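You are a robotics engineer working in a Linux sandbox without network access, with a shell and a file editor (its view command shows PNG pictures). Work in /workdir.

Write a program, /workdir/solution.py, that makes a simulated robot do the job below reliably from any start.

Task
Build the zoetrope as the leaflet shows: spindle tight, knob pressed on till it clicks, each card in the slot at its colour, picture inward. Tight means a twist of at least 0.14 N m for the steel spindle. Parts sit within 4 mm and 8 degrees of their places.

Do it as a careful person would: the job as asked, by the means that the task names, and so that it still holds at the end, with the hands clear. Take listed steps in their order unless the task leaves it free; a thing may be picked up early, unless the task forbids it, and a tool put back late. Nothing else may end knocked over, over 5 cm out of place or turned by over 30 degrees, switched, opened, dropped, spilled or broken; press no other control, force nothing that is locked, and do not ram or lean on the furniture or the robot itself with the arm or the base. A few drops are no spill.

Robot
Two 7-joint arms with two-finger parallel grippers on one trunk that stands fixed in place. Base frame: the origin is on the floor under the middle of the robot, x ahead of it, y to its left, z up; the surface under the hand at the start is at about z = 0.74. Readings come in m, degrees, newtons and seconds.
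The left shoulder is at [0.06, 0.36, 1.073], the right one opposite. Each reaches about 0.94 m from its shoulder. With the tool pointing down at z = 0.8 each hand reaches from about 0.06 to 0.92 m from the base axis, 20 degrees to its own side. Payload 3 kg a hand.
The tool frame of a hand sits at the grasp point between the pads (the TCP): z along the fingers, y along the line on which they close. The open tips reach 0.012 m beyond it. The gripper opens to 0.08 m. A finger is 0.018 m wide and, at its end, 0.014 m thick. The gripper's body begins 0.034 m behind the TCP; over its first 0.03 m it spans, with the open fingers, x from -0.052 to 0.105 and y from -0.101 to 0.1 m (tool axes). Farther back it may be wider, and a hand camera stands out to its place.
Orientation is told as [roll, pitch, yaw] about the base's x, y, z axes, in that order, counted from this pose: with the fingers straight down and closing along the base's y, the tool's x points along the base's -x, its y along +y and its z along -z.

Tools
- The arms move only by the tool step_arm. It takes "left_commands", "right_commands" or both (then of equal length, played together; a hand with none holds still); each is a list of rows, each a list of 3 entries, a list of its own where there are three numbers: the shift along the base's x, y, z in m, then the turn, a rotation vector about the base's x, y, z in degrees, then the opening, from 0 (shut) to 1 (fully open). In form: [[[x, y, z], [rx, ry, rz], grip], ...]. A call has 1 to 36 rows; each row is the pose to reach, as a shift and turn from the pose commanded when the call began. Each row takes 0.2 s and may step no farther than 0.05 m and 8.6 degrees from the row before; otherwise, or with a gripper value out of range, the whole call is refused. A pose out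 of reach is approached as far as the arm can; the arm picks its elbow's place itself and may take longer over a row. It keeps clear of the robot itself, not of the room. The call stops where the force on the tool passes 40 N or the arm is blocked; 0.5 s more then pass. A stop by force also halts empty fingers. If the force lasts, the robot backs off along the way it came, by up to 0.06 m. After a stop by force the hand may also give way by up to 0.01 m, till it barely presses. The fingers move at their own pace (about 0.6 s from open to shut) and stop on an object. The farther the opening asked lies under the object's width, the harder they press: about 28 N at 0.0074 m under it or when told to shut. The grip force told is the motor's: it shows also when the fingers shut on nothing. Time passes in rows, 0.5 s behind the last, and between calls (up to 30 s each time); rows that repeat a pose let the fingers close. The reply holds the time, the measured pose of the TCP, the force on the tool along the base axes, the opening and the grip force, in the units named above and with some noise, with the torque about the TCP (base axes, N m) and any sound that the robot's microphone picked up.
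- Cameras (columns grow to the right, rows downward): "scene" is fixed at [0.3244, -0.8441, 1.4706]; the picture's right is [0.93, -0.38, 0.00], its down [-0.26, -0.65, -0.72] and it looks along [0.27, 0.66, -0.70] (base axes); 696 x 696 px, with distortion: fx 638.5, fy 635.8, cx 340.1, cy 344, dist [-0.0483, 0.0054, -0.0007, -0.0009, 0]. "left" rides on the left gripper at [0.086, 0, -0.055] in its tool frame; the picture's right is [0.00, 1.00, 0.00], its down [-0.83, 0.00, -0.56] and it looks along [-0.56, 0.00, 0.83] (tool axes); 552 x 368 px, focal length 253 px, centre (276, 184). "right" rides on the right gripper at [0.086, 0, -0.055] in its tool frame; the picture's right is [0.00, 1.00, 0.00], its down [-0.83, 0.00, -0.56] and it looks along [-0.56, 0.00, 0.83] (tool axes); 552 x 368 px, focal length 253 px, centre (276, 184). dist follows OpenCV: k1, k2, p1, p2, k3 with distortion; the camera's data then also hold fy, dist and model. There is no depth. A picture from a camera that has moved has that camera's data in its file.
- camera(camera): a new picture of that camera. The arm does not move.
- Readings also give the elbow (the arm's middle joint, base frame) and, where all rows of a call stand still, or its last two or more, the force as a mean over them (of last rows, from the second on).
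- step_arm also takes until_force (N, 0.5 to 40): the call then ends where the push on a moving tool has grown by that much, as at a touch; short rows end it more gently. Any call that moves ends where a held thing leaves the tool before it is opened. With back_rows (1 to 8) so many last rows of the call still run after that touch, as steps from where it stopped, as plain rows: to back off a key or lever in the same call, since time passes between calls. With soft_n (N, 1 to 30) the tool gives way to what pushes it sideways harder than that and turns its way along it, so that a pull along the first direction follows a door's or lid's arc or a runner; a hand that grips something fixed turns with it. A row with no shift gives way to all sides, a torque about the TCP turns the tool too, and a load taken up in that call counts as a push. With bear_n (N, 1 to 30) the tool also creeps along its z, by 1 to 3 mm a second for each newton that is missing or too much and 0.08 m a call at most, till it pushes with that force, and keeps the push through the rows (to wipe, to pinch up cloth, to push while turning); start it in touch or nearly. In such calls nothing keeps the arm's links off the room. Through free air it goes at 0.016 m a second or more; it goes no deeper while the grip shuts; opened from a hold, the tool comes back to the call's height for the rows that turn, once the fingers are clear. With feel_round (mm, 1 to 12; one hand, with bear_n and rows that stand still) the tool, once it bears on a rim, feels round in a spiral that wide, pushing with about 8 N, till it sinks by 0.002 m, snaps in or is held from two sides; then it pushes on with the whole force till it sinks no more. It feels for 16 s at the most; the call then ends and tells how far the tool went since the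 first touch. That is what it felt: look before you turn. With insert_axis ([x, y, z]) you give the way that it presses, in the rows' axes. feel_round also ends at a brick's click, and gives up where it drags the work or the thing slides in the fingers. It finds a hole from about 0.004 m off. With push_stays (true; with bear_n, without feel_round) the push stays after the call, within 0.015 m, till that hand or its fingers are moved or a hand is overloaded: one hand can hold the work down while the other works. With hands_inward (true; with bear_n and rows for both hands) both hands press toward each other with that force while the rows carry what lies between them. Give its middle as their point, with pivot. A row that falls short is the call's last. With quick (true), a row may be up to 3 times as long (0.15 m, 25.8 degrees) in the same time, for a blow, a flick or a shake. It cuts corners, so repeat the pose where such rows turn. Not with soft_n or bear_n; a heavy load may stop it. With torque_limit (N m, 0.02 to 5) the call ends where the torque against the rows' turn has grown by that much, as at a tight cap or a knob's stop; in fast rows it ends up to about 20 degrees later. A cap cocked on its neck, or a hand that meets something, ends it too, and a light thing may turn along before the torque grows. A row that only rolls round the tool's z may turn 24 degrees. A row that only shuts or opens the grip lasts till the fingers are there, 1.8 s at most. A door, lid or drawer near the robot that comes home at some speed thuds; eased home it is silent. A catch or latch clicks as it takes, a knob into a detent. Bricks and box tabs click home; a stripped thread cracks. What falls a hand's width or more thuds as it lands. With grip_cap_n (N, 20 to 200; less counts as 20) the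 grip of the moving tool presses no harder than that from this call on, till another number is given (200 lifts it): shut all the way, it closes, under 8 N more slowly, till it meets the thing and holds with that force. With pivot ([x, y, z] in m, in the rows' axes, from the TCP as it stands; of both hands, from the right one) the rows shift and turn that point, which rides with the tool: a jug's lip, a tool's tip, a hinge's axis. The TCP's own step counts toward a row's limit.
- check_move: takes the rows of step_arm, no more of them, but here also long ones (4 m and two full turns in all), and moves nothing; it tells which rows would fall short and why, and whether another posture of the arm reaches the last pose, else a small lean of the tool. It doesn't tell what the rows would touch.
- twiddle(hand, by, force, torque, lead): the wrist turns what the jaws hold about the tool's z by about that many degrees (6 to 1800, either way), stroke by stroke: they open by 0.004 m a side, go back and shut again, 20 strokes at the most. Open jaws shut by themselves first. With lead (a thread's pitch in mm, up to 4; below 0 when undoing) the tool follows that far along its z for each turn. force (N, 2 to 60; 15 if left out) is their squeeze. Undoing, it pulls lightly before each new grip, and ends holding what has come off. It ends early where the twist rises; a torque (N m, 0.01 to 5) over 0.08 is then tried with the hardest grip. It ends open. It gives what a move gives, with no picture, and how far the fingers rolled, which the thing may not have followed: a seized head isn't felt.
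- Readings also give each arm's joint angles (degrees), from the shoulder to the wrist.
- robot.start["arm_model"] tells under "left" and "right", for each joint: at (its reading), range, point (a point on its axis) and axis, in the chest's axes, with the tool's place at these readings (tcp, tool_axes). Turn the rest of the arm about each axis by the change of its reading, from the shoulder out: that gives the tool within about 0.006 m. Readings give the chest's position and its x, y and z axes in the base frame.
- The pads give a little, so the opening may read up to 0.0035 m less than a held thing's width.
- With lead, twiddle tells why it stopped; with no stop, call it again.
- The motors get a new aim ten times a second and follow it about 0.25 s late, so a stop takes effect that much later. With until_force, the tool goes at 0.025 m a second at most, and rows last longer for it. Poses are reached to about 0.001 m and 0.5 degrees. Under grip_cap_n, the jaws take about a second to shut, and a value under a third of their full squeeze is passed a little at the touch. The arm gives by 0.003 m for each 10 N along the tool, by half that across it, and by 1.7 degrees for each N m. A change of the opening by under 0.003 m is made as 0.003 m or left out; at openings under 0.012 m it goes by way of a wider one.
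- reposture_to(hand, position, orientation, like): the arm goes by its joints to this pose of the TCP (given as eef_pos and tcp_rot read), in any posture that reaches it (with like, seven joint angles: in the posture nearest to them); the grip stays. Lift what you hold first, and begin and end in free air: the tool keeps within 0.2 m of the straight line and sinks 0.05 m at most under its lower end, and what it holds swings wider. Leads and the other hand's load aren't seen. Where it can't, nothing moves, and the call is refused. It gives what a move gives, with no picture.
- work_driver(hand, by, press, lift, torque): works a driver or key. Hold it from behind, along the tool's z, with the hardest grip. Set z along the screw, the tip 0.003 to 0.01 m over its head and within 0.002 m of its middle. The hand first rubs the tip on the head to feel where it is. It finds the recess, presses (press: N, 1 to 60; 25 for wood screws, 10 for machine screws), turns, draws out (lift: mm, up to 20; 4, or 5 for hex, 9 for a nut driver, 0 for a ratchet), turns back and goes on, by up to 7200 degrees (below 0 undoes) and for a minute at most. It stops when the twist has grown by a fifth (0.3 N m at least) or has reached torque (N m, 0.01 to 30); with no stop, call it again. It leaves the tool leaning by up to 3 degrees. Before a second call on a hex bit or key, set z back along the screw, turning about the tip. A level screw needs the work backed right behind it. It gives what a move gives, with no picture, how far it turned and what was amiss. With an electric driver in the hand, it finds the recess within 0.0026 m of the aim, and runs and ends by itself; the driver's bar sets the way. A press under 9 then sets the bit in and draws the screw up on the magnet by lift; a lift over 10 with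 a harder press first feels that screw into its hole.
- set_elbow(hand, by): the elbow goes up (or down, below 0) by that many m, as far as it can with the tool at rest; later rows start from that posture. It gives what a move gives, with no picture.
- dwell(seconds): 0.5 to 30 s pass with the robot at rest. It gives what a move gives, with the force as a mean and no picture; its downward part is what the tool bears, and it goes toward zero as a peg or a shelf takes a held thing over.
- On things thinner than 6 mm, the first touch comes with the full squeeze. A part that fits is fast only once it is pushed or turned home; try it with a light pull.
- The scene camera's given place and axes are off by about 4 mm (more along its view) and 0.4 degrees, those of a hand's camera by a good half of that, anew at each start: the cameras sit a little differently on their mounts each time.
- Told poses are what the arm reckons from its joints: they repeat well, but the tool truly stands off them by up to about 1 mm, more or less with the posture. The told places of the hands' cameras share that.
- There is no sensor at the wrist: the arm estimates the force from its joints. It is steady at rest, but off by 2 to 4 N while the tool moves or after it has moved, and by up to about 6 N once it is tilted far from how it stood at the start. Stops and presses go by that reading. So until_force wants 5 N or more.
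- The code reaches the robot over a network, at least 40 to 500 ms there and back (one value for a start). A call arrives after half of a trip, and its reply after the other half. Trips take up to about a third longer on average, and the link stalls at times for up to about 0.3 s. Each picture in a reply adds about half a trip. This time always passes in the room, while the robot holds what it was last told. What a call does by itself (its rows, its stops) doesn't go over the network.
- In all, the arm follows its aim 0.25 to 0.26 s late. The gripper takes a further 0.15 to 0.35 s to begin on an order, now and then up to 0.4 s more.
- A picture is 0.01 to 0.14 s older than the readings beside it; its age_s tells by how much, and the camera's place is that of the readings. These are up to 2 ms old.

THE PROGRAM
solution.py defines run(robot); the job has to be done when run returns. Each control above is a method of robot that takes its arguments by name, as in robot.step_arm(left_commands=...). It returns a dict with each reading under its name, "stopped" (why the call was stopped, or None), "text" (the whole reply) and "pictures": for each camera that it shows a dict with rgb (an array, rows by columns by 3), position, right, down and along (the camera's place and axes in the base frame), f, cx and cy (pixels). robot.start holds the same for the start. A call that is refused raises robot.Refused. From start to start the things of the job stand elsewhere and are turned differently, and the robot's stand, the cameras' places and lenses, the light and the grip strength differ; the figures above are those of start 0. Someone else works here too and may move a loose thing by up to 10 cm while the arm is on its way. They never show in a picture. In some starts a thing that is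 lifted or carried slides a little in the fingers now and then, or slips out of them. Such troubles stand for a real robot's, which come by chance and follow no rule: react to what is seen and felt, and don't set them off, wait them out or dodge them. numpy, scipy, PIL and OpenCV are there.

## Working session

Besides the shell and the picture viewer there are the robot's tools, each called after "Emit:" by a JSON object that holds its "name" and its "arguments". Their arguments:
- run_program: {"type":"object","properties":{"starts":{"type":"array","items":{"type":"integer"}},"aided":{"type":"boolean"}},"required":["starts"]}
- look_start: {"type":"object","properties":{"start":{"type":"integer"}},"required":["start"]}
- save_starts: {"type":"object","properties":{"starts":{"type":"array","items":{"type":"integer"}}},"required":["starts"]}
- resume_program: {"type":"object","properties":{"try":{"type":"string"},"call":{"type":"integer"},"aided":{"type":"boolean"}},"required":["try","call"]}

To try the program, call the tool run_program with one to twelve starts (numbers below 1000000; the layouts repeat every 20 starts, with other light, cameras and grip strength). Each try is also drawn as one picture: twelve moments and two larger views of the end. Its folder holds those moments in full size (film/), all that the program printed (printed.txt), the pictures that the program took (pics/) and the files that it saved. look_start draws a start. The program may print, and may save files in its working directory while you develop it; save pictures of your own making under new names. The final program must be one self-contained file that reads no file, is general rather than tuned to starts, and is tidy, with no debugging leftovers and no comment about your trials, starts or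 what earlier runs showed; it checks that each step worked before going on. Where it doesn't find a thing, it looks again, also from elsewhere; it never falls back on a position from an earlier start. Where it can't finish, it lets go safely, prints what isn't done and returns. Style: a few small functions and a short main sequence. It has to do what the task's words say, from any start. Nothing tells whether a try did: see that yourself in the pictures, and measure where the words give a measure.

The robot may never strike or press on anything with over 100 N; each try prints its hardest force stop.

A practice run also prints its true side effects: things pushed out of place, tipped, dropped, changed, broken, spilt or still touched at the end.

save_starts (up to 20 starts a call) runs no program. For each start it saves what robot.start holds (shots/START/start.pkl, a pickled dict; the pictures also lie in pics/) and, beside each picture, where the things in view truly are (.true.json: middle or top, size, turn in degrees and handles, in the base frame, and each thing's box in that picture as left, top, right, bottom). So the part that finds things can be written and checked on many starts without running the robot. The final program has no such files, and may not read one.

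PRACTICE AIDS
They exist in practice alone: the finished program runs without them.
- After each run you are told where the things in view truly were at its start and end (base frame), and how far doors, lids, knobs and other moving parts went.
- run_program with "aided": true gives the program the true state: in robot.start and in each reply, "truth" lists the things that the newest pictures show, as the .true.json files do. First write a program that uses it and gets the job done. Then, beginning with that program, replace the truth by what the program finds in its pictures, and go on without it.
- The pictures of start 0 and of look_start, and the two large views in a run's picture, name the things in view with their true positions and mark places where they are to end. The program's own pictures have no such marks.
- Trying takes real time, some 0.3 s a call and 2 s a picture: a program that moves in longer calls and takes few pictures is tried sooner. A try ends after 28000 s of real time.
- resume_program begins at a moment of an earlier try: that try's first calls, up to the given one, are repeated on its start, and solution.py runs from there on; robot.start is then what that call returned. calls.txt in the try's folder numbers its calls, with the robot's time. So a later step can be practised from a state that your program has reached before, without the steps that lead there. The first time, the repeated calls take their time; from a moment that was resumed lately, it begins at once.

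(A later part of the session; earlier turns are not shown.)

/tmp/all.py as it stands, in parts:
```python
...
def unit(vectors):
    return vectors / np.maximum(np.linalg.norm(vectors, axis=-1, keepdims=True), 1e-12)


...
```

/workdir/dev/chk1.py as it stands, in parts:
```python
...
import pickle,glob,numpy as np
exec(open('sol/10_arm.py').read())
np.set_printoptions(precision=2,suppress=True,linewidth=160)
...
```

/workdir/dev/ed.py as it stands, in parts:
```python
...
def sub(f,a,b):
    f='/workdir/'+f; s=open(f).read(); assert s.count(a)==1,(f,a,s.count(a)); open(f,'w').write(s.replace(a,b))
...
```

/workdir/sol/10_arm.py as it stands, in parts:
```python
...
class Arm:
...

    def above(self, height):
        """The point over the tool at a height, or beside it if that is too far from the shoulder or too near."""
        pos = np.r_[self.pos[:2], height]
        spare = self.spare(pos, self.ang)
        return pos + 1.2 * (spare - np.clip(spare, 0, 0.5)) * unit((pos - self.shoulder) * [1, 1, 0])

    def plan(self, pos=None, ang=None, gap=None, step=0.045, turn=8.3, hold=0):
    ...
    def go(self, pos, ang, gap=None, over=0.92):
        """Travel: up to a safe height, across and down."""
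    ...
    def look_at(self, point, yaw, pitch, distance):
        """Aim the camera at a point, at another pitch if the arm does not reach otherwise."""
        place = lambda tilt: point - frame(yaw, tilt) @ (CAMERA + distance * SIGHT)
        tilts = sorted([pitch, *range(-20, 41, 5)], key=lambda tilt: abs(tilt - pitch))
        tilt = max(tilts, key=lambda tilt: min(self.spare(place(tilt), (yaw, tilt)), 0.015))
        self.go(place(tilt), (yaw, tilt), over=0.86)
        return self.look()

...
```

```bash
cd /workdir && cat sol/65_fallen.py sol/70_steps.py sol/90_main.py
```

```text
SHOVES = [(180, 60, 0.806), (0, -47, 0.812)]  # a hand at the dish's rim: its yaw from the push, pitch and height
RISE = np.outer([0, 0.025, 0.05, 0.1, 0.15], UP)  # a hand's way up from a pose


def look_for_card(bench, colour, place, span):
    """The best find of a fallen card about a place, in three pictures taken toward the work."""
    arms = bench.arms[::1 if place[1] > bench.foot.pos[1] - 0.03 else -1]
    arm = bench.use(max(arms, key=lambda arm: min(arm.spare(place + 0.2 * UP), 0.0)))
    easy, arm.gap = arm.easy_yaw(place), 0.0
    yaw = easy + np.clip(wrapped(heading(bench.foot.pos - place) - easy), -105, 105)
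    views = [arm.look_at(place, yaw + side, 10, 0.31) for side in (-50, 0, 50)]
    hiding = [card.at(CARD.sway) for card in bench.upright_cards()]
    return spot_fallen([view.without(hiding) for view in views], place, span, colour, bench.dish)


def find_card(bench, colour):
    """Find a fallen card where it is expected, or else search the table, the nearest parts first."""
    known = [(bench.fallen.pop(colour), 0.12)] if colour in bench.fallen else []
    near = known[0][0] if known else np.r_[bench.foot.pos[:2] + [0, 0.11], BOARD]
    places = sorted([near, *area((0.42, 0.7), (-0.3, 0.6), BOARD, 0.27)], key=lambda place: apart(place, near))
    for place, span in known + [(place, 0.15) for place in places]:
        card = look_for_card(bench, colour, place, span)
        if card.score > 0.7 * SURE[FALLEN] and apart(card.pos, place) > 0.04:
            card = look_for_card(bench, colour, card.pos, 0.03)
        if card.score > SURE[FALLEN]:
            bench.fallen[colour] = card.pos
            return card
    raise Blocked("the card is not to be found")


def find_edge(bench):
    """Measure the table's left edge at the end of the lane, from other sides too if it does not show."""
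    arm, shifts = bench.use(bench.left), np.arange(-0.2, 0.2, 0.002)[:, None] * [0, 1, 0]
    trials = [Part(TABLE_EDGE, [LANE, 0.68, TABLE], turned(yaw)) for yaw in range(-12, 13, 2)]
    for side in (0, 40, -40):
        views = [arm.look_at(np.array([LANE, y, TABLE]), side, 20, 0.31) for y in (0.58, 0.72)]
        edge = ranked(scan(trial, views, shifts) for trial in trials)[0]
        if edge.score > SURE[TABLE_EDGE]:
            return fit(edge, views, [0, 0.002, 0, 0, 0, 2])
    raise Blocked("the table's edge is not to be seen")


def surroundings(bench, part, *but):
    """Points on what stands near a fallen part, with the leaflet as a slope behind it."""
    leaflet = area((0, 0.12), (-0.4, 0.6), 0, 0.01) @ [[1, 0, 1.5], [0, 1, 0], [0, 0, 0]]
    cloud = np.vstack([bench.obstacles(*but)[::2], leaflet + [max(0.8, part.pos[0] + 0.04), 0, TABLE]])
    return cloud[apart(cloud, part.pos) < 0.45]


def workable(arm, cloud, places, angles, gap):
    """Whether the arm reaches all of some poses, with its hand clear of the points and of the other arm's side."""
    return all(0.015 < arm.spare(pos, ang) < 0.5 and abs(ang[0] - arm.easy_yaw(pos)) < 162 and pos[1] * arm.sign < 0.15
               and clearance(cloud, pos, ang, gap) > 0.003 for pos, ang in zip(places, np.resize(angles, (99, 3))))


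def take_card(bench, card):
    """Take a card by its faces if an end stands up free or juts over the table's edge. Tells whether it did."""
    end, ways = card_end(card, UP), []
    if end.axis[2] > 0.78:
        cloud, approach = surroundings(bench, card), np.outer([0, 0.025, 0.05], end.axis)
        spots = [Part(CARD, end.at([0, shift, 0]), end.rot) for shift in (0, -0.008, 0.008, -0.015, 0.015)]
        ways = [(arm, grip) for spot in spots for arm in bench.arms for grip in grips(arm, spot)
                if workable(arm, cloud, grip.pos + approach, grip.ang, grip.gap) and not bench.tries(grip.pos, 0.003)
                and clearance(cloud, grip.pos, grip.ang, grip.width) > 0]
    elif bench.edge:
        outward = bench.edge.rot[:, 1]
        end = card_end(card, outward)
        if end.axis @ outward > 0.94 and (end.pos - bench.edge.pos) @ outward > 0.023:
            end = Part(CARD, [*end.pos[:2], TABLE + 0.001], turned(heading(end.axis), 90))
            ways = [(bench.left, grip) for grip in grips(bench.left, end) if grip.ang[2] < 0]
    for arm, grip in ways[:1]:
        bench.tried.append((grip.pos, grip.ang[0]))
        bench.use(arm).go(grip.pos + 0.05 * end.axis, grip.ang, grip.gap, over=0.96)
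        grasp(arm, end, grip, lift=0.1)
    return bool(ways)


def slides(bench, card):
    """Shifts and turns that bring a lying card on: along the lane and endwise over the table's edge, or to the lane."""
    if card.pos[0] < LANE + 0.06:
        bench.edge = bench.edge or find_edge(bench)
        outward = bench.edge.rot[:, 1]
        shift = (bench.edge.pos - 0.013 * outward - card.pos) * [1, 1, 0]
        turn = wrapped(2 * (heading(outward) - heading(card.axis))) / 2
        if abs(turn) > 15 + 450 * np.linalg.norm(shift):  # it turns with the fingers only while it slides
            shift = -0.1 * outward
        length = min(np.linalg.norm(shift), 0.22)
        yield length * unit(shift), np.clip(turn, -450 * length, 450 * length)
    merit = lambda shift: (0.5 * min(abs((card.pos + shift - bench.foot.pos)[1]), 0.16)
                           - abs(card.pos[0] + shift[0] - LANE) - 0.1 * np.linalg.norm(shift))
    shifts = [length * turned(way)[:, 0] for way in range(0, 360, 15) for length in np.arange(0.04, 0.23, 0.03)]
    yield from ((shift, 0) for shift in sorted(shifts, key=merit)[::-1] if merit(shift) > merit(0 * UP) + 0.01)


def way_is_free(cloud, card, shift, turn):
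    """Whether nothing new comes to stand out over a card as it slides."""
    def over(share, margin):
        x, y, z = ((cloud - card.pos - share * shift) @ turned(share * turn) @ card.rot).T
        height = x * np.sign(card.rot[2, 0])
        return (0.003 < height) & (height < 0.027) & (abs(y) < 0.018 + margin) & (abs(z) < 0.042 + margin)

    return not any((over(share, 0.002) & ~over(0, 0.01)).any() for share in np.linspace(0.1, 1, 10))


def presses(bench, card, cloud):
    """The poses at which a hand's shut fingers can bear on the lowest parts of a card, the plainest first."""
    spots = card.at(np.outer([0, -0.028, 0.028], UP))
    for pitch in (0, -14, 40):
        for spot in spots[spots[:, 2] < spots[:, 2].min() + 0.003]:
            for arm in sorted(bench.arms, key=lambda arm: apart(arm.shoulder, spot)):
                for side in sorted(range(-150, 151, 15), key=abs):
                    ang = np.array([arm.easy_yaw(spot) + side, pitch, 0])
                    pos = spot - frame(*ang) @ [-0.009 * np.sign(pitch), 0, 0.012]
                    if workable(arm, cloud, pos + RISE, ang, 0.0) and not bench.tries(pos, 0.003, ang[0]):
                        yield arm, pos, ang


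def drag(arm, pos, ang, shift, turn):
    """Bear lightly on a card with the shut fingers and draw it along."""
    arm.go(pos + 0.02 * UP, ang, 0.0, over=0.94)
    if not arm.move(pos - 0.008 * UP, step=0.001, until_force=5):
        raise Mishap("the fingers find no card")
    pressed = arm.pos - 0.003 * UP
    arm.plan(pressed, step=0.001).move(pressed + shift, ang + [turn, 0, 0], step=0.007, turn=4)
    arm.plan(arm.pos + 0.02 * UP, step=0.01).free(arm.above(0.94))


def slide_card(bench, card):
    """Slide a lying card one stretch toward the table's edge. Tells whether there was a way."""
    cloud, shares = surroundings(bench, card), np.linspace(1, 0, 10)[:, None]
    starts = list(presses(bench, card, cloud)) if abs(card.axis[2]) < 0.45 and card.pos[2] < 0.78 else []
    for shift, turn in slides(bench, card) if starts else []:
        for arm, pos, ang in starts if way_is_free(cloud, card, shift, turn) else []:
            if (workable(arm, cloud, pos + shift + RISE, ang + [turn, 0, 0], 0.0)
                    and workable(arm, cloud, pos + shares * shift, ang + shares * [turn, 0, 0], 0.0)):
                bench.tried.append((pos, ang[0]))
                drag(bench.use(arm), pos, ang, shift, turn)
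                card.pos = card.pos + shift
                return True
    return False


def pushes(card):
    """Where the shut fingers can start to push a card by its edge, and toward what heading; downhill and low first."""
    edges, downhill = card.at(FALLEN.hull()), heading(card.rot[:, 0] * card.rot[2, 0])
    for side, level in product(sorted(range(-120, 121, 30), key=abs), (TABLE, BOARD, 0.775, 0.79, 0.805)):
        axes = turned(downhill + side)
        met = edges[edges[:, 2] > level + 0.002] @ axes
        for aside in (0, -0.008, 0.008, -0.016, 0.016) if len(met) else ():
            yield axes @ [met[:, 0].min() - 0.022, met[:, 1].mean() + aside, level + 0.013], downhill + side


def nudge_card(bench, card):
    """Push a card that rests aslant off what it leans on. Tells whether there was a way."""
    cloud, edges = surroundings(bench, card), card.at(FALLEN.hull())
    for (start, way), turn, arm in product(pushes(card), (0, 180, 90, 270), bench.arms):
        push, ang = 0.08 * turned(way)[:, 0], (wrapped(way + turn, arm.easy_yaw(start)), 0, 0)
        if (not bench.tries(start, 0.007) and clearance(edges, start, ang, 0.0) > 0
                and workable(arm, cloud, np.r_[start + RISE, np.linspace(start, start + push, 9)], ang, 0.0)):
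            bench.tried.append((start, ang[0]))
            bench.use(arm).go(start + 0.03 * UP, ang, 0.0, over=0.94)
            if arm.touch(start):
                arm.free(arm.pos + 0.001 * UP)
            arm.touch(arm.pos + push, 8)
            arm.plan(arm.pos + 0.02 * UP, step=0.01).free(arm.above(0.94))
            card.pos = card.pos + 0.6 * push
            return True
    return False


def shove_work(bench, part):
    """Push the work away from a part beside it, with the open fingers on the dish's rim. Tells whether it could."""
    foot = bench.foot.pos
    cloud = np.vstack([surroundings(bench, part, FOOT, DISH), part.at(part.shape.hull())])
    others, sides = cloud[apart(cloud, foot) > 0.11], sorted(range(-75, 76, 15), key=abs)
    for limit, side, arm, (yaw, pitch, height) in product((0.01, 0.045), sides, bench.arms, SHOVES):
        push = turned(heading(foot - part.pos) + side)[:, 0]
        goal, start = foot + 0.06 * push, np.r_[(foot - 0.115 * push)[:2], height]
        ahead, ang = others[(others - foot) @ push > 0], (wrapped(heading(push) + yaw, arm.easy_yaw(start)), pitch, 0)
        if (bench.remoteness(goal) < limit and (apart(ahead, goal) > np.where(ahead[:, 2] > 0.79, 0.12, 0.072)).all()
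                and workable(arm, cloud, start + np.outer([0, 0.04, 0.08], UP), ang, 0.06)
                and workable(arm, others, start + np.outer([0.04, 0.08], push), ang, 0.06)):
            bench.use(arm).go(start, ang, 0.06, over=0.98)
            arm.touch(start + 0.078 * push, 20)
            arm.plan(arm.pos - 0.02 * push, step=0.01).free(arm.pos - 0.02 * push + 0.17 * UP)
            return True
    return False


def retrieve(bench, colour):
    """Get a fallen card into a hand. It may be held only by its faces, so one that lies flat is slid to the edge."""
    for _ in range(20):
        if colour not in bench.fallen or apart(bench.fallen[colour], bench.foot.pos) < 0.3:
            find_base(bench)
        card = find_card(bench, colour)
        if take_card(bench, card):
            del bench.fallen[colour]
            return
        shove = [shove_work] if 0.06 < apart(card.pos, bench.foot.pos) < 0.17 and card.pos[2] < 0.795 else []
        moves = [slide_card, *shove] if abs(card.rot[2, 0]) > 0.99 else [*shove, nudge_card, slide_card]
        if not any(move(bench, card) for move in moves):
            break
        bench.fallen[colour] = card.pos
    raise Blocked("the fallen card is not to be got at")


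def place_foot(bench):
    """Draw the foot nearer if it stands too far for the hands to work all round it."""
    arm = bench.use(bench.right)
    if not holder(bench):
        if bench.remoteness(bench.foot.pos) < 0:
            return
        find_base(bench)
        pick(bench, arm, bench.foot, [])
    cloud, places = bench.obstacles(FOOT)[::3], area((0.5, 0.74), (-0.15, 0.16), TABLE, 0.01)
    room = [min(np.min(apart(cloud, place) - 0.065 - (cloud[:, 2] > 0.8) * 0.05), 0.04)
            - max(bench.remoteness(place) + 0.03, 0) - 0.05 * apart(place, bench.foot.pos) for place in places]
    carry(arm, places[np.argmax(room)] + 0.015 * UP, arm.ang[0], over=0.83)
    arm.touch(arm.pos - 0.02 * UP, 8)
    bench.foot = Part(FOOT, [*arm.carried().pos[:2], TABLE])
    release(arm, 0.07, 0.07)


def over_base(bench, arm, height, yaw):
    """Carry the held part over the spindle's place, and measure both there. Returns that place."""
    carry(arm, bench.foot.pos * [1, 1, 0] + height * UP, yaw)
    view = arm.look()
    regard(arm, view)
    return watch_base(bench, view)


def stroke(arm, middle):
    """Turn the gripped spindle clockwise through the wrist's range, bearing down on it."""
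    arm.move(ang=(middle - 155, *arm.ang[1:]), turn=8.3 if abs(arm.ang[1]) > 0.01 else 23, bear_n=12)


def start_spindle(bench, spindle):
    """Set the spindle's stub in the foot and give it a first turn, so that the thread catches."""
    arm = fetch(bench, spindle)
    middle, caught = arm.easy_yaw(bench.foot.pos), SEATS["spindle"] + THREAD
    axis = over_base(bench, arm, 0.83, middle + 155)
    if abs(upright(arm, 0)[1]) > 20:
        put_down(bench, spindle.name)
        raise Mishap("the spindle has swivelled in the fingers")
    lower(arm, axis + (caught - 0.003) * UP, middle + 155, caught + 0.0015, 0.006)
    stroke(arm, middle)
    if arm.carried().pos[2] > caught:
        arm.move(ang=(middle + 155, *arm.ang[1:]))
        raise Mishap("the spindle's thread does not catch")
    release(arm, 0.026, 0.05)


def screw_spindle(bench):
    """Screw the spindle down by its shaft, stroke by stroke, till its collar lies on the foot."""
    arm, height = bench.use(bench.nearest()), SEATS["spindle"] + THREAD
    middle, (rise, gap) = arm.easy_yaw(bench.foot.pos), HOLD[SPINDLE]
    for _ in range(12):
        arm.go(bench.foot.pos * [1, 1, 0] + (height + rise) * UP, [arm.ang[0]], gap)
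        arm.free(ang=[middle + 155], turn=23)
        view = arm.look()
        axis = watch_base(bench, view)
        spindle = scan(Part(SPINDLE, axis), [view], np.outer(SEATS["spindle"] + np.arange(-0.001, 0.01, 0.0003), UP))
        before, height = height, fit(spindle, [view], [0, 0, 0.001, 0, 0, 0], reaches=(3, 2)).pos[2]
        arm.free(axis + (height + rise) * UP)
        shut_on(arm, spindle, SPINDLE.width)
        arm.held, start = None, arm.tcp[2]  # it is fast in the foot, not a load to be lifted
        stroke(arm, middle)
        stalled = before - height < 0.3 * PITCH or start - arm.tcp[2] > 2.2 * PITCH
        arm.jaws(gap)
        if stalled and height < SEATS["spindle"] + 0.0035:
            return arm.free(arm.above(0.92))
    raise Mishap("the spindle does not screw down")


def tighten_spindle(bench):
    """Turn the spindle by its collar, with a grip that slips once it is tight, till three strokes bear that out."""
    arm = bench.use(bench.right)
    arm.go(bench.foot.pos * [1, 1, 0] + 0.9 * UP, [arm.easy_yaw(bench.foot.pos) + 100], 0.048)
    collar, cloud = watch_base(bench, arm.look()) + 0.7915 * UP, bench.obstacles(FOOT, SPINDLE)
    room = lambda yaw: min(0.01, *[clearance(cloud, collar, (yaw - turn, 55), 0.048) for turn in range(0, 76, 25)])
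    yaw = max(arm.easy_yaw(collar) + np.arange(135, 60, -15), key=room)
    back = collar - 0.05 * frame(yaw, 55)[:, 2]
    arm.go(back, (yaw, 55), over=0.9)
    twists = []
    tight = lambda: len(twists) > 2 and np.mean(twists[-3:]) > 0.17
    while len(twists) < 9 and not tight():
        start = yaw - 15 * (len(twists) // 3)  # how well the pads bite depends on how they meet the collar
        arm.free(collar, (start, 55), step=0.012)
        arm.jaws(0.0, grip_cap_n=min(24 + 4 * len(twists), 40))
        if not 0.024 < arm.width < 0.031:
            break
        arm.plan(collar - 0.007 * UP, step=0.002).move(ang=(start - 45, 55), turn=4, hold=2)
        loaded = arm.torque[2]
        arm.move(gap=0.048, hold=2)
        twists.append(loaded - arm.torque[2])
    arm.jaws(0.048, grip_cap_n=200)
    arm.plan(arm.pos - 0.05 * arm.axes[:, 2], step=0.015).free([*arm.pos[:2] - 0.05 * arm.axes[:2, 2], 0.92])
    if not tight():
        raise Mishap("the spindle does not feel tight")


def fit_ring(bench, ring):
    """Thread the ring on the spindle and let it go just over the collar."""
    arm = fetch(bench, ring)
    yaw = heading(bench.foot.pos - arm.shoulder)
    axis = over_base(bench, arm, 0.87, yaw)
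    lower(arm, axis + (SPINDLE_TIP - 0.031 - arm.held.pos[2]) * UP, yaw, SPINDLE_TIP + 0.005, 0.01)
    release(arm, 0.04, 0.06)


def fit_dish(bench):
    """Thread the dish on the spindle, its first slot to the rack. It hides the foot, so it has to be felt to rest."""
    if holder(bench):
        find_base(bench)
    arm = fetch(bench, DISH)
    turn = wrapped(arm.ang[0] + FEED - heading(arm.carried().rot[:, 0]) - arm.easy_yaw(bench.foot.pos))
    yaw = arm.easy_yaw(bench.foot.pos) + np.clip(turn, -160, 160)
    carry(arm, bench.foot.pos * [1, 1, 0] + 0.86 * UP, yaw)
    regard(arm)
    if not lower(arm, bench.foot.pos * [1, 1, 0] + (SEATS["dish"] - 0.006) * UP, yaw, SPINDLE_TIP, 0.01):
        raise Mishap("the dish finds no spindle")
    release(arm, 0.05, 0.09)


def fit_knob(bench, knob):
    """Set the knob on the spindle's tip, as far as it goes lightly."""
    arm = fetch(bench, knob)
    yaw = heading(bench.foot.pos - arm.shoulder)
    axis = over_base(bench, arm, 0.885, yaw)
    lower(arm, axis + SEATS["knob"] * UP, yaw, SPINDLE_TIP + 0.009, 0.003)
    release(arm, 0.04, 0.06)


def press_knob(bench):
    """Press on the knob with the shut fingers till it clicks."""
    arm = bench.use(bench.nearest())
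    arm.go(bench.foot.pos * [1, 1, 0] + 0.91 * UP, [heading(bench.foot.pos - arm.shoulder)], 0.0)
    home = watch_base(bench, arm.look()) + (SEATS["knob"] + 0.009 + 0.012) * UP
    arm.free(home + 0.008 * UP)
    for depth in np.arange(0.002, 0.021, 0.002):
        if not arm.clicked and arm.force[2] < 31:
            arm.move(home - depth * UP, step=0.0015, hold=2)
    arm.free(arm.above(0.91), gap=0.04)
    if not arm.clicked:
        raise Mishap("the knob does not click")


def unrack(bench, colour):
    """Take a card from the rack, after a look at its face, so that the wrist is at ease there and at its slot."""
    arm, index = bench.use(bench.left), bench.cards[colour]
    place, slot = racked(bench.rack, index), slot_of(bench.dish, colour)
    turn = heading(slot.rot[:, 0]) - heading(place.rot[:, 0])
    strain = lambda yaw: max(abs(yaw - arm.easy_yaw(place.pos)), abs(wrapped(yaw + turn - arm.easy_yaw(slot.pos))))
    choice = np.argmin([strain(grip.ang[0]) for grip in grips(arm, place)])
    grip = grips(arm, place)[choice]
    arm.go(grip.pos + 0.05 * UP - 0.055 * place.rot[:, 0], grip.ang, grip.gap)
    view = arm.look()
    rack = follow(bench.rack, [view], 0.01)
    place = racked(rack, index)
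    card = ranked(follow(card, [view], 0.004) for card in leaning(place, (-2, 0, 2)))[0]
    seen = rack.score > SURE[RACK] and card.score > SURE[CARD]
    if not seen or colour not in name_cards({index: card}, [view], list(bench.cards)):
        del bench.cards[colour]
        raise Mishap(f"the {colour} card is no longer where it was")
    bench.rack, place.pos[:2] = rack, card.at(-0.075 * UP)[:2]
    grip = grips(arm, place)[choice]
    if ball(card, view)[0] < BALL:
        arm.free(arm.pos + 0.11 * place.rot[:, 0])
        if ball(card, arm.look())[0] > ball(card, view)[0]:
            place.rot = place.rot @ turned(180)
    grasp(arm, place, grip, lift=0.03)
    if scan(rack, [arm.look()], grid(0.003, 0.001)).score < 0.5 * rack.score:
        arm.touch(grip.pos + 0.001 * UP, 15)
        release(arm, grip.gap, 0.05)
        raise Mishap(f"the {colour} card sticks in the rack")
    del bench.cards[colour]
    return arm


def fetch_card(bench, colour):
    """Get a card into a hand by its top end, from the rack or from where it has fallen. Returns that arm."""
    if not holder(bench):
        if colour not in bench.cards:
            survey_cards(bench)
        if colour in bench.cards:
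            return unrack(bench, colour)
        retrieve(bench, colour)
    for _ in range(3):
        arm = holder(bench)
        if arm:
            show_card(bench, arm)
            if arm.held.axis[2] < 0:
                return bench.use(arm)
            hand_over(bench, arm)
    raise Mishap("the card does not come the right way up")


def fit_card(bench, colour):
    """Stand a card in the slot at its colour, and turn the dish by it till the next slot faces the rack."""
    arm = fetch_card(bench, colour)
    yaw_at = lambda slot: wrapped(heading(slot.rot[:, 0]) - 90 * np.sign(arm.held.rot[1, 0]), arm.easy_yaw(slot.pos))
    slot = slot_of(bench.dish, colour)
    carry(arm, slot.pos + 0.035 * UP, yaw_at(slot), over=0.98)
    axis = watch_base(bench, arm.look())
    slot = slot_of(bench.dish, colour)
    lower(arm, slot.pos, yaw_at(slot), SEATS["card"] + 0.013, 0.004)
    turn = wrapped(FEED + 30 - heading(slot.rot[:, 0]))
    if 0 < turn < 70 and colour != list(COLOURS)[-1] and arm.ang[0] + turn < arm.easy_yaw(slot.pos) + 160:
        arm.circle(axis, turn)
        bench.dish = Part(DISH, bench.dish.pos, turned(turn) @ bench.dish.rot)
    release(arm, 0.016, 0.04)


def looks_over(bench, height):
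    """Pictures from right over the work, from up to three sides."""
    arm = bench.nearest()
    turn = 60 * np.sign(arm.easy_yaw(bench.foot.pos) - arm.ang[0])
    for yaw in arm.ang[0] + turn * np.arange(3):
        over = max(height - 0.025, min(arm.pos[2], 0.92))
        bench.use(arm).go(bench.foot.pos * [1, 1, 0] + height * UP, [yaw], over=over)
        yield arm.look()


def check_small(bench, shape):
    """Make sure that the spindle, ring or knob sits on the work's axis."""
    heights = np.arange(-0.001, 0.002 if shape is RING else 0.011, 0.001)
    shifts = np.vstack([grid(0.001, 0.001) + height * UP for height in heights])
    for view in looks_over(bench, SEATS[shape.name] + 0.085):
        if not see_base(bench, view):
            find_base(bench)
            continue
        if scan(Part(shape, [*bench.foot.pos[:2], SEATS[shape.name]]), [view], shifts, 1.0).score > SURE[shape] + 0.06:
            del bench.guesses[shape]
            return
    raise Mishap(f"the {shape.name} is not in its place")


def check_dish(bench):
    for view in looks_over(bench, 0.91):
        dish = spot_dish([view], bench.foot.pos + grid(0.02, 0.004), SEATS["dish"])
        if dish.score > SURE[DISH] and apart(dish.pos, bench.foot.pos) < 0.004:
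            return remember(bench, dish)
    raise Mishap("the dish is not in its place")


def check_card(bench, colour):
    """Make sure that a card stands in its slot, its picture inward."""
    for view in looks_over(bench, 0.945):
        if not see_base(bench, view):
            find_base(bench)
            continue
        leans = leaning(slot_of(bench.dish, colour), range(-7, 8))
        card = ranked(scan(card, [view], grid(0.001, 0.001), 1.0) for card in leans)[0]
        if card.score > SURE[CARD] and ball(card, view)[0] > BALL:
            return
    raise Mishap(f"the {colour} card is not in its slot")


def recover(bench):
    """After a mishap, take the hands up into free air; one without a load opens first, one that is stuck goes home."""
    holder(bench)
    for arm in bench.arms:
        with suppress(Mishap):
            if arm.pos[2] < 0.9:
                if not arm.held and arm.gap < 0.015:
                    arm.jaws(arm.width + 0.015, grip_cap_n=200)
                arm.plan(arm.pos + 0.02 * UP, step=0.01).free(arm.above(0.94))
            arm.unwind(60)
        if arm.stuck and arm.pos[2] > 0.9:
            arm.swing(arm.home, [0])


def succeeds(bench, name, action, *args):
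    """Do something; after a mishap, tell of it and take the hands up."""
    try:
        action(bench, *args)
        return True
    except (Mishap, ValueError, bench.robot.Refused) as mishap:  # a fit to no edges at all is a ValueError
        print(f"{name}: {mishap}")
    with suppress(Mishap, bench.robot.Refused):
        recover(bench)
    return False


def attempt(bench, name, step, check=None, *args):
    """Do a step, starting it anew till it has worked. Tells whether it is done."""
    try:
        for _ in range(6):
            done = succeeds(bench, name, step, *args)
            if check and not holder(bench):
                done = succeeds(bench, name, check, *args)
            if done:
                bench.built.append(name)
                return True
    except Blocked as reason:
        print(f"{name}: {reason}")
    succeeds(bench, name, put_down, name)
    return False


def run(robot):
    bench = Bench(robot)
    steps = [("survey", survey),
             ("right camera", calibrate, None, bench.right), ("left camera", calibrate, None, bench.left),
             ("spindle", start_spindle, check_small, SPINDLE), ("screwing", screw_spindle),
             ("tightening", tighten_spindle), ("ring", fit_ring, check_small, RING), ("dish", fit_dish, check_dish),
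             ("knob", fit_knob, check_small, KNOB), ("click", press_knob)]
    cards = [(colour, fit_card, check_card, colour) for colour in COLOURS]
    if all(attempt(bench, *step) for step in steps):
        for card in 4 * cards:  # a fallen card may come free only once others are out of the way
            if card[0] not in bench.built:
                attempt(bench, *card)
    for arm in bench.arms:
        succeeds(bench, "parking", lambda _: arm.park())
    missing = [name for name, *_ in steps + cards if name not in bench.built]
    print("Not done: " + ", ".join(missing) if missing else "The zoetrope is built.")
```

```bash
cd /workdir && python - <<'E'
import sys; sys.path.insert(0,'dev')
from ed import sub
sub('sol/10_arm.py','''    def above(self, height):
        """The point over the tool at a height, or beside it if that is too far from the shoulder or too near."""
        pos = np.r_[self.pos[:2], height]
        spare = self.spare(pos, self.ang)
        return pos + 1.2 * (spare - np.clip(spare, 0, 0.5)) * unit((pos - self.shoulder) * [1, 1, 0])
''','''    def within_reach(self, pos, ang):
        """A point, or one beside it if it is too far from the shoulder or too near."""
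        spare = self.spare(pos, ang)
        return pos + 1.2 * (spare - np.clip(spare, 0, 0.5)) * unit((pos - self.shoulder) * [1, 1, 0])

    def above(self, height):
        return self.within_reach(np.r_[self.pos[:2], height], self.ang)
''')
sub('sol/10_arm.py','''        self.go(place(tilt), (yaw, tilt), over=0.86)
''','''        self.go(self.within_reach(place(tilt), (yaw, tilt)), (yaw, tilt), over=0.86)
''')
E
cat dev/hook1.py; rm -rf sol_ctx12a; cp -r sol sol_ctx12a; bash dev/mk3.sh
```

```text
# ---- dev hook
import os, sys, pickle, time, traceback
np.set_printoptions(precision=4,suppress=True,linewidth=250)
LOG=open('log.txt','a') if os.path.exists('printed.txt') else sys.stdout
def log(*a): print(*a,file=LOG,flush=True)
class Dev: truth=None; n=0; calls=0; t=0; known={}
class Spy:
    def __init__(s,robot): s._r=robot; s.start=robot.start; s.Refused=robot.Refused; Dev.truth=robot.start.get('truth'); Dev.last=robot.start
    def __getattr__(s,name):
        f=getattr(s._r,name)
        def g(**k):
            r=f(**k); Dev.calls+=1
            if r.get('truth'): Dev.truth=r['truth']
            if 'left_eef_pos' in r:
                Dev.last=r; Dev.t=r['t']
                ex=[l[:200] for l in r['text'].split('\n') if not l.startswith(('left','right','chest','t:','stops so','stopped','truth'))]
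                if ex and any(ex): log('      text',Dev.calls,ex,r.get('heard'))
                for kk in r:
                    if 'out of reach' in kk:
                        h=kk.split()[0]; log('      REACH',Dev.calls,h,r[kk][:230],r[h+'_eef_pos'],r[h+'_tcp_rot'],r[h+'_joint angles'])
                for h in ('left','right'):
                    a=getattr(getattr(Dev,'bench',None),h,None)
                    if a is not None and a.held and r.get('truth'):
                        ax=frame(*r[h+'_tcp_rot'][::-1]); tcp=np.array(r[h+'_eef_pos'])
                        c=[t for t in r['truth'] if t['name'].split()[-1]==a.held.shape.name]
                        if c:
                            t=min(c,key=lambda t:np.linalg.norm(t['centre']-tcp)); rel=(t['centre']-tcp)@ax; o=Dev.known.get(h)
                            if 'release' not in [f.name for f in traceback.extract_stack()[-8:]] and o and o[0]==t['name'] and o[2]==Dev.calls-1 and np.linalg.norm(rel-o[1])>.002: log('      SLIDE',Dev.calls,t['name'][:8],((rel-o[1])*1000).round(1),'tilt',t['tilt'],'z',tcp[2],traceback.extract_stack()[-4].name,traceback.extract_stack()[-5].name)
                            Dev.known[h]=(t['name'],rel,Dev.calls)
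                if name=='reposture_to': log('      swing',Dev.calls,k['hand'][0],np.round(k['position'],2),np.round(r[k['hand']+'_joint angles']).astype(int),traceback.extract_stack()[-4].name)
                fr=[f.name for f in traceback.extract_stack()]
                if any(v in fr for v in VERBOSE):
                    h='left' if 'left_commands' in k else 'right'; tr={t['name'].split()[-1]:t for t in Dev.truth or []}
                    log('      .',Dev.calls,fr[-4:-2][0],h[0],r[h+'_eef_pos'],r[h+'_tcp_rot'],'w',r[h+'_width'],'F',r[h+'_contact_force'],'T',r[h+'_ft_torque'][2],[tr[n]['yaw'] for n in ('foot','spindle') if n in tr])
                if r['stopped'] and "row's line" not in r['stopped']: log('      STOP',Dev.calls,r['stopped'][:200])
            if name=='camera':
                c=k['camera']; d=dict(r['pictures'][c]); a=getattr(Dev.bench,c)
                d.update(read={k:v for k,v in Dev.last.items() if k not in('pictures','text','arm_model','truth')},truth=Dev.truth,cam=c,mount=a.mount,shifts=a.shifts[:12],held=a.held and (a.held.shape.name,a.held.pos,a.held.rot),call=Dev.calls)
                tag=sys._getframe(2).f_code.co_name; tag=sys._getframe(3).f_code.co_name if tag=='look_at' else tag
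                pickle.dump(d,open(f'p{Dev.n:03d}_{c}_{tag}.pkl','wb')); Dev.n+=1
            return r
        return g
TO={'foot':-.017,'spindle':-.021,'dish':-.015,'card':.042}
def terr(p):
    if p is None: return 'None'
    s=f'{p.shape.name} {p.pos} s{p.score:.2f}'
    c=[t for t in Dev.truth or [] if p.shape.name in t['name'].split()[-1:]]
    if c:
        o=p.pos-TO.get(p.shape.name,0)*p.axis; t=min(c,key=lambda t:np.linalg.norm(t['centre']-o)); s+=f" err{((o-t['centre'])*1000).round(1)} tilt{t['tilt']}"
    return s
def wrap(name,after):
    f=globals()[name]
    def g(*a,**k):
        r=f(*a,**k)
        try: log('  ',f'#{Dev.calls} p{Dev.n-1}',name,after(r,*a))
        except Exception: log(traceback.format_exc())
        return r
    globals()[name]=g
wrap('survey_parts',lambda r,b,*a:'\n      '.join([terr(b.foot),terr(b.dish)]+[terr(g[0])+' '+str([round(float(p.score),2) for p in g[1:]]) for g in b.guesses.values() if g]))
wrap('survey_cards',lambda r,b,*a:' '.join(f'{n[:3]}{c}' for n,c in b.cards.items())+f' rack {b.rack.pos} {b.rack.score:.2f}')
wrap('calibrate',lambda r,b,a:f'{terr(b.foot)} {(a.mount[:3]*1000).round(1)} {np.degrees(a.mount[3:]).round(2)}')
wrap('inspect',lambda r,*a:terr(r[0]))
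wrap('shut_on',lambda r,a,p,w:f'{terr(p)} w{a.width} ang{a.ang.round()} held{(a.held.pos*1000).round(1)}')
wrap('watch_base',lambda r,b,v:terr(b.dish if 'dish' in b.built else b.foot))
wrap('lower',lambda r,a,g,*x:f'{terr(a.carried())} above{(a.carried().pos[2]-g[2])*1000:.1f} F{a.force}')
_regard=regard
def regard(arm,view=None):
    if arm.held.shape is CARD: return
    h=arm.held; e=terr(arm.carried()); _regard(arm,view)
    log('  ',f'#{Dev.calls} p{Dev.n-1} regard',e[e.find('err'):],'->',terr(arm.carried()),f'{arm.looks.score:.2f}','d',((arm.held.pos-h.pos)*1000).round(1),'pitch',round(upright(arm,0)[1],1))
_attempt=attempt
_lower=lower
def lower(arm,goal,*a):
    try: return _lower(arm,goal,*a)
    except Mishap:
        if arm.held: log('   lower failed',terr(arm.carried()),goal,arm.force,arm.joints)
        raise
def attempt(bench,name,*a):
    if name in bench.built: return True
    Dev.bench=bench; log(f'== {name} #{Dev.calls} t{Dev.t} real{time.time()-Dev.t0:.0f}'); save_state(bench,name)
    r=_attempt(bench,name,*a)
    if name==STOP_AFTER: raise SystemExit
    return r
def print(*a,file=None,**k):
    import builtins
    if sys.exc_info()[0] and issubclass(sys.exc_info()[0],ValueError) and not issubclass(sys.exc_info()[0],Dev.robot.Refused): LOG.write(traceback.format_exc())
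    if file is None: builtins.print(*a); log('!!',f'#{Dev.calls}',*a)
    else: builtins.print(*a,file=file,**k)
FALLEN.name='fallen'; TABLE_EDGE.name='edge'
SH={s.name:s for s in (FOOT,SPINDLE,RING,KNOB,DISH,CARD,RACK,FALLEN,TABLE_EDGE)}
class Pk(pickle.Pickler):
    def persistent_id(s,o):
        if isinstance(o,Spy): return ('robot',)
        if isinstance(o,(Turned,Dish,Card,Rack,Polygon)): return ('shape',o.name)
        if isinstance(o,type) and o.__name__ in ('Part','Arm','Bench','Grip'): return ('cls',o.__name__)
class Up(pickle.Unpickler):
    def persistent_load(s,p): return Dev.robot if p[0]=='robot' else SH[p[1]] if p[0]=='shape' else globals()[p[1]]
def save_state(b,name):
    for a in b.arms: a.reply={k:v for k,v in a.reply.items() if k not in('pictures','arm_model')}
    with open(f'state_{Dev.calls}.st','wb') as f: Pk(f).dump(b)
def T(n): return next((t for t in Dev.truth if t['name'].startswith(n) or t['name'].endswith(n)),None)
def st(a,tag): log(tag,a.side[0],'t',Dev.t,a.tcp,np.array(a.reply[a.side+'_tcp_rot']),'w',a.width,'F',a.force)
def tc(n): t=T(n); return t and (t['centre'],t['yaw'],t['tilt'])
STOP_AFTER=RESUME=None
VERBOSE=[]
wrap('show_card',lambda r,b,a:terr(a.carried())+str(a.held.pos))
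_sp=ball
def ball(card,view,*a):
    r=_sp(card,view,*a); log('   pic',sys._getframe(1).f_code.co_name,terr(card),np.round(r,3)); return r
def fal(c,colour):
    t=T(colour+' zoe'); return f'{c.pos} s{c.score:.2f} h{heading(c.axis):.0f} az{c.axis[2]:.2f} nz{c.rot[2,0]:.2f}'+(f" err{((c.pos-t['centre'])*1000).round(1)} tilt{t['tilt']}" if t else '')
wrap('look_for_card',lambda r,b,c,p,s:f'{np.round(p[:2],2)} {s} '+fal(r,c))
wrap('find_edge',lambda r,b:f'{r.pos} {heading(r.rot[:,0]):.1f} s{r.score:.2f}')
wrap('drag',lambda r,a,p,g,s,t:f'{a.side} {p} {g.round()} {s} {t:.0f}')
wrap('shove_work',lambda r,b,c:str(r))
wrap('picture_way',lambda r,c,v:f'{r} s{c.score:.2f}')
wrap('tighten_spindle',lambda r,b:str([tc('spindle'),tc('foot')]))
_run=run
def run(robot):
    Dev.t0=time.time()
    Dev.robot=Spy(robot)
    global RESUME
    Dev.start=int(os.getcwd().split('start')[-1]) if 'start' in os.getcwd() else -1
    if robot.start['t']>0 and not RESUME:
        import glob
        for d in sorted(glob.glob(f'/workdir/runs/*_start{Dev.start}'))[::-1]:
            if os.path.exists(d+'/calls.txt') and not RESUME:
                for l in open(d+'/calls.txt'):
                    w=l.split()
                    if len(w)>2 and w[0].isdigit() and abs(float(w[1])-robot.start['t'])<.35 and os.path.exists(f'{d}/state_{w[0]}.st'): RESUME=(os.path.basename(d),int(w[0]))
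        log('resume',RESUME,robot.start['t'])
    if RESUME:
        b=Up(open('/workdir/runs/%s/state_%d.st'%RESUME,'rb')).load(); Dev.calls=RESUME[1]; Dev.bench=b
        b.__dict__.setdefault('edge',None); b.__dict__.setdefault('fallen',{}); [setattr(a,'home',np.array([.38,-.38*a.sign,.99])) for a in b.arms]
        for a in b.arms: a.joints=np.array(robot.start[a.side+'_joint angles']) if a.side+'_joint angles' in robot.start else a.joints
        Bench.__new__=lambda c,r:b; Bench.__init__=lambda s,r:None
    try: _run(Dev.robot)
    except SystemExit: pass
    except Exception: log(traceback.format_exc()); raise
    log('end',Dev.t,Dev.calls,time.time()-Dev.t0)
```

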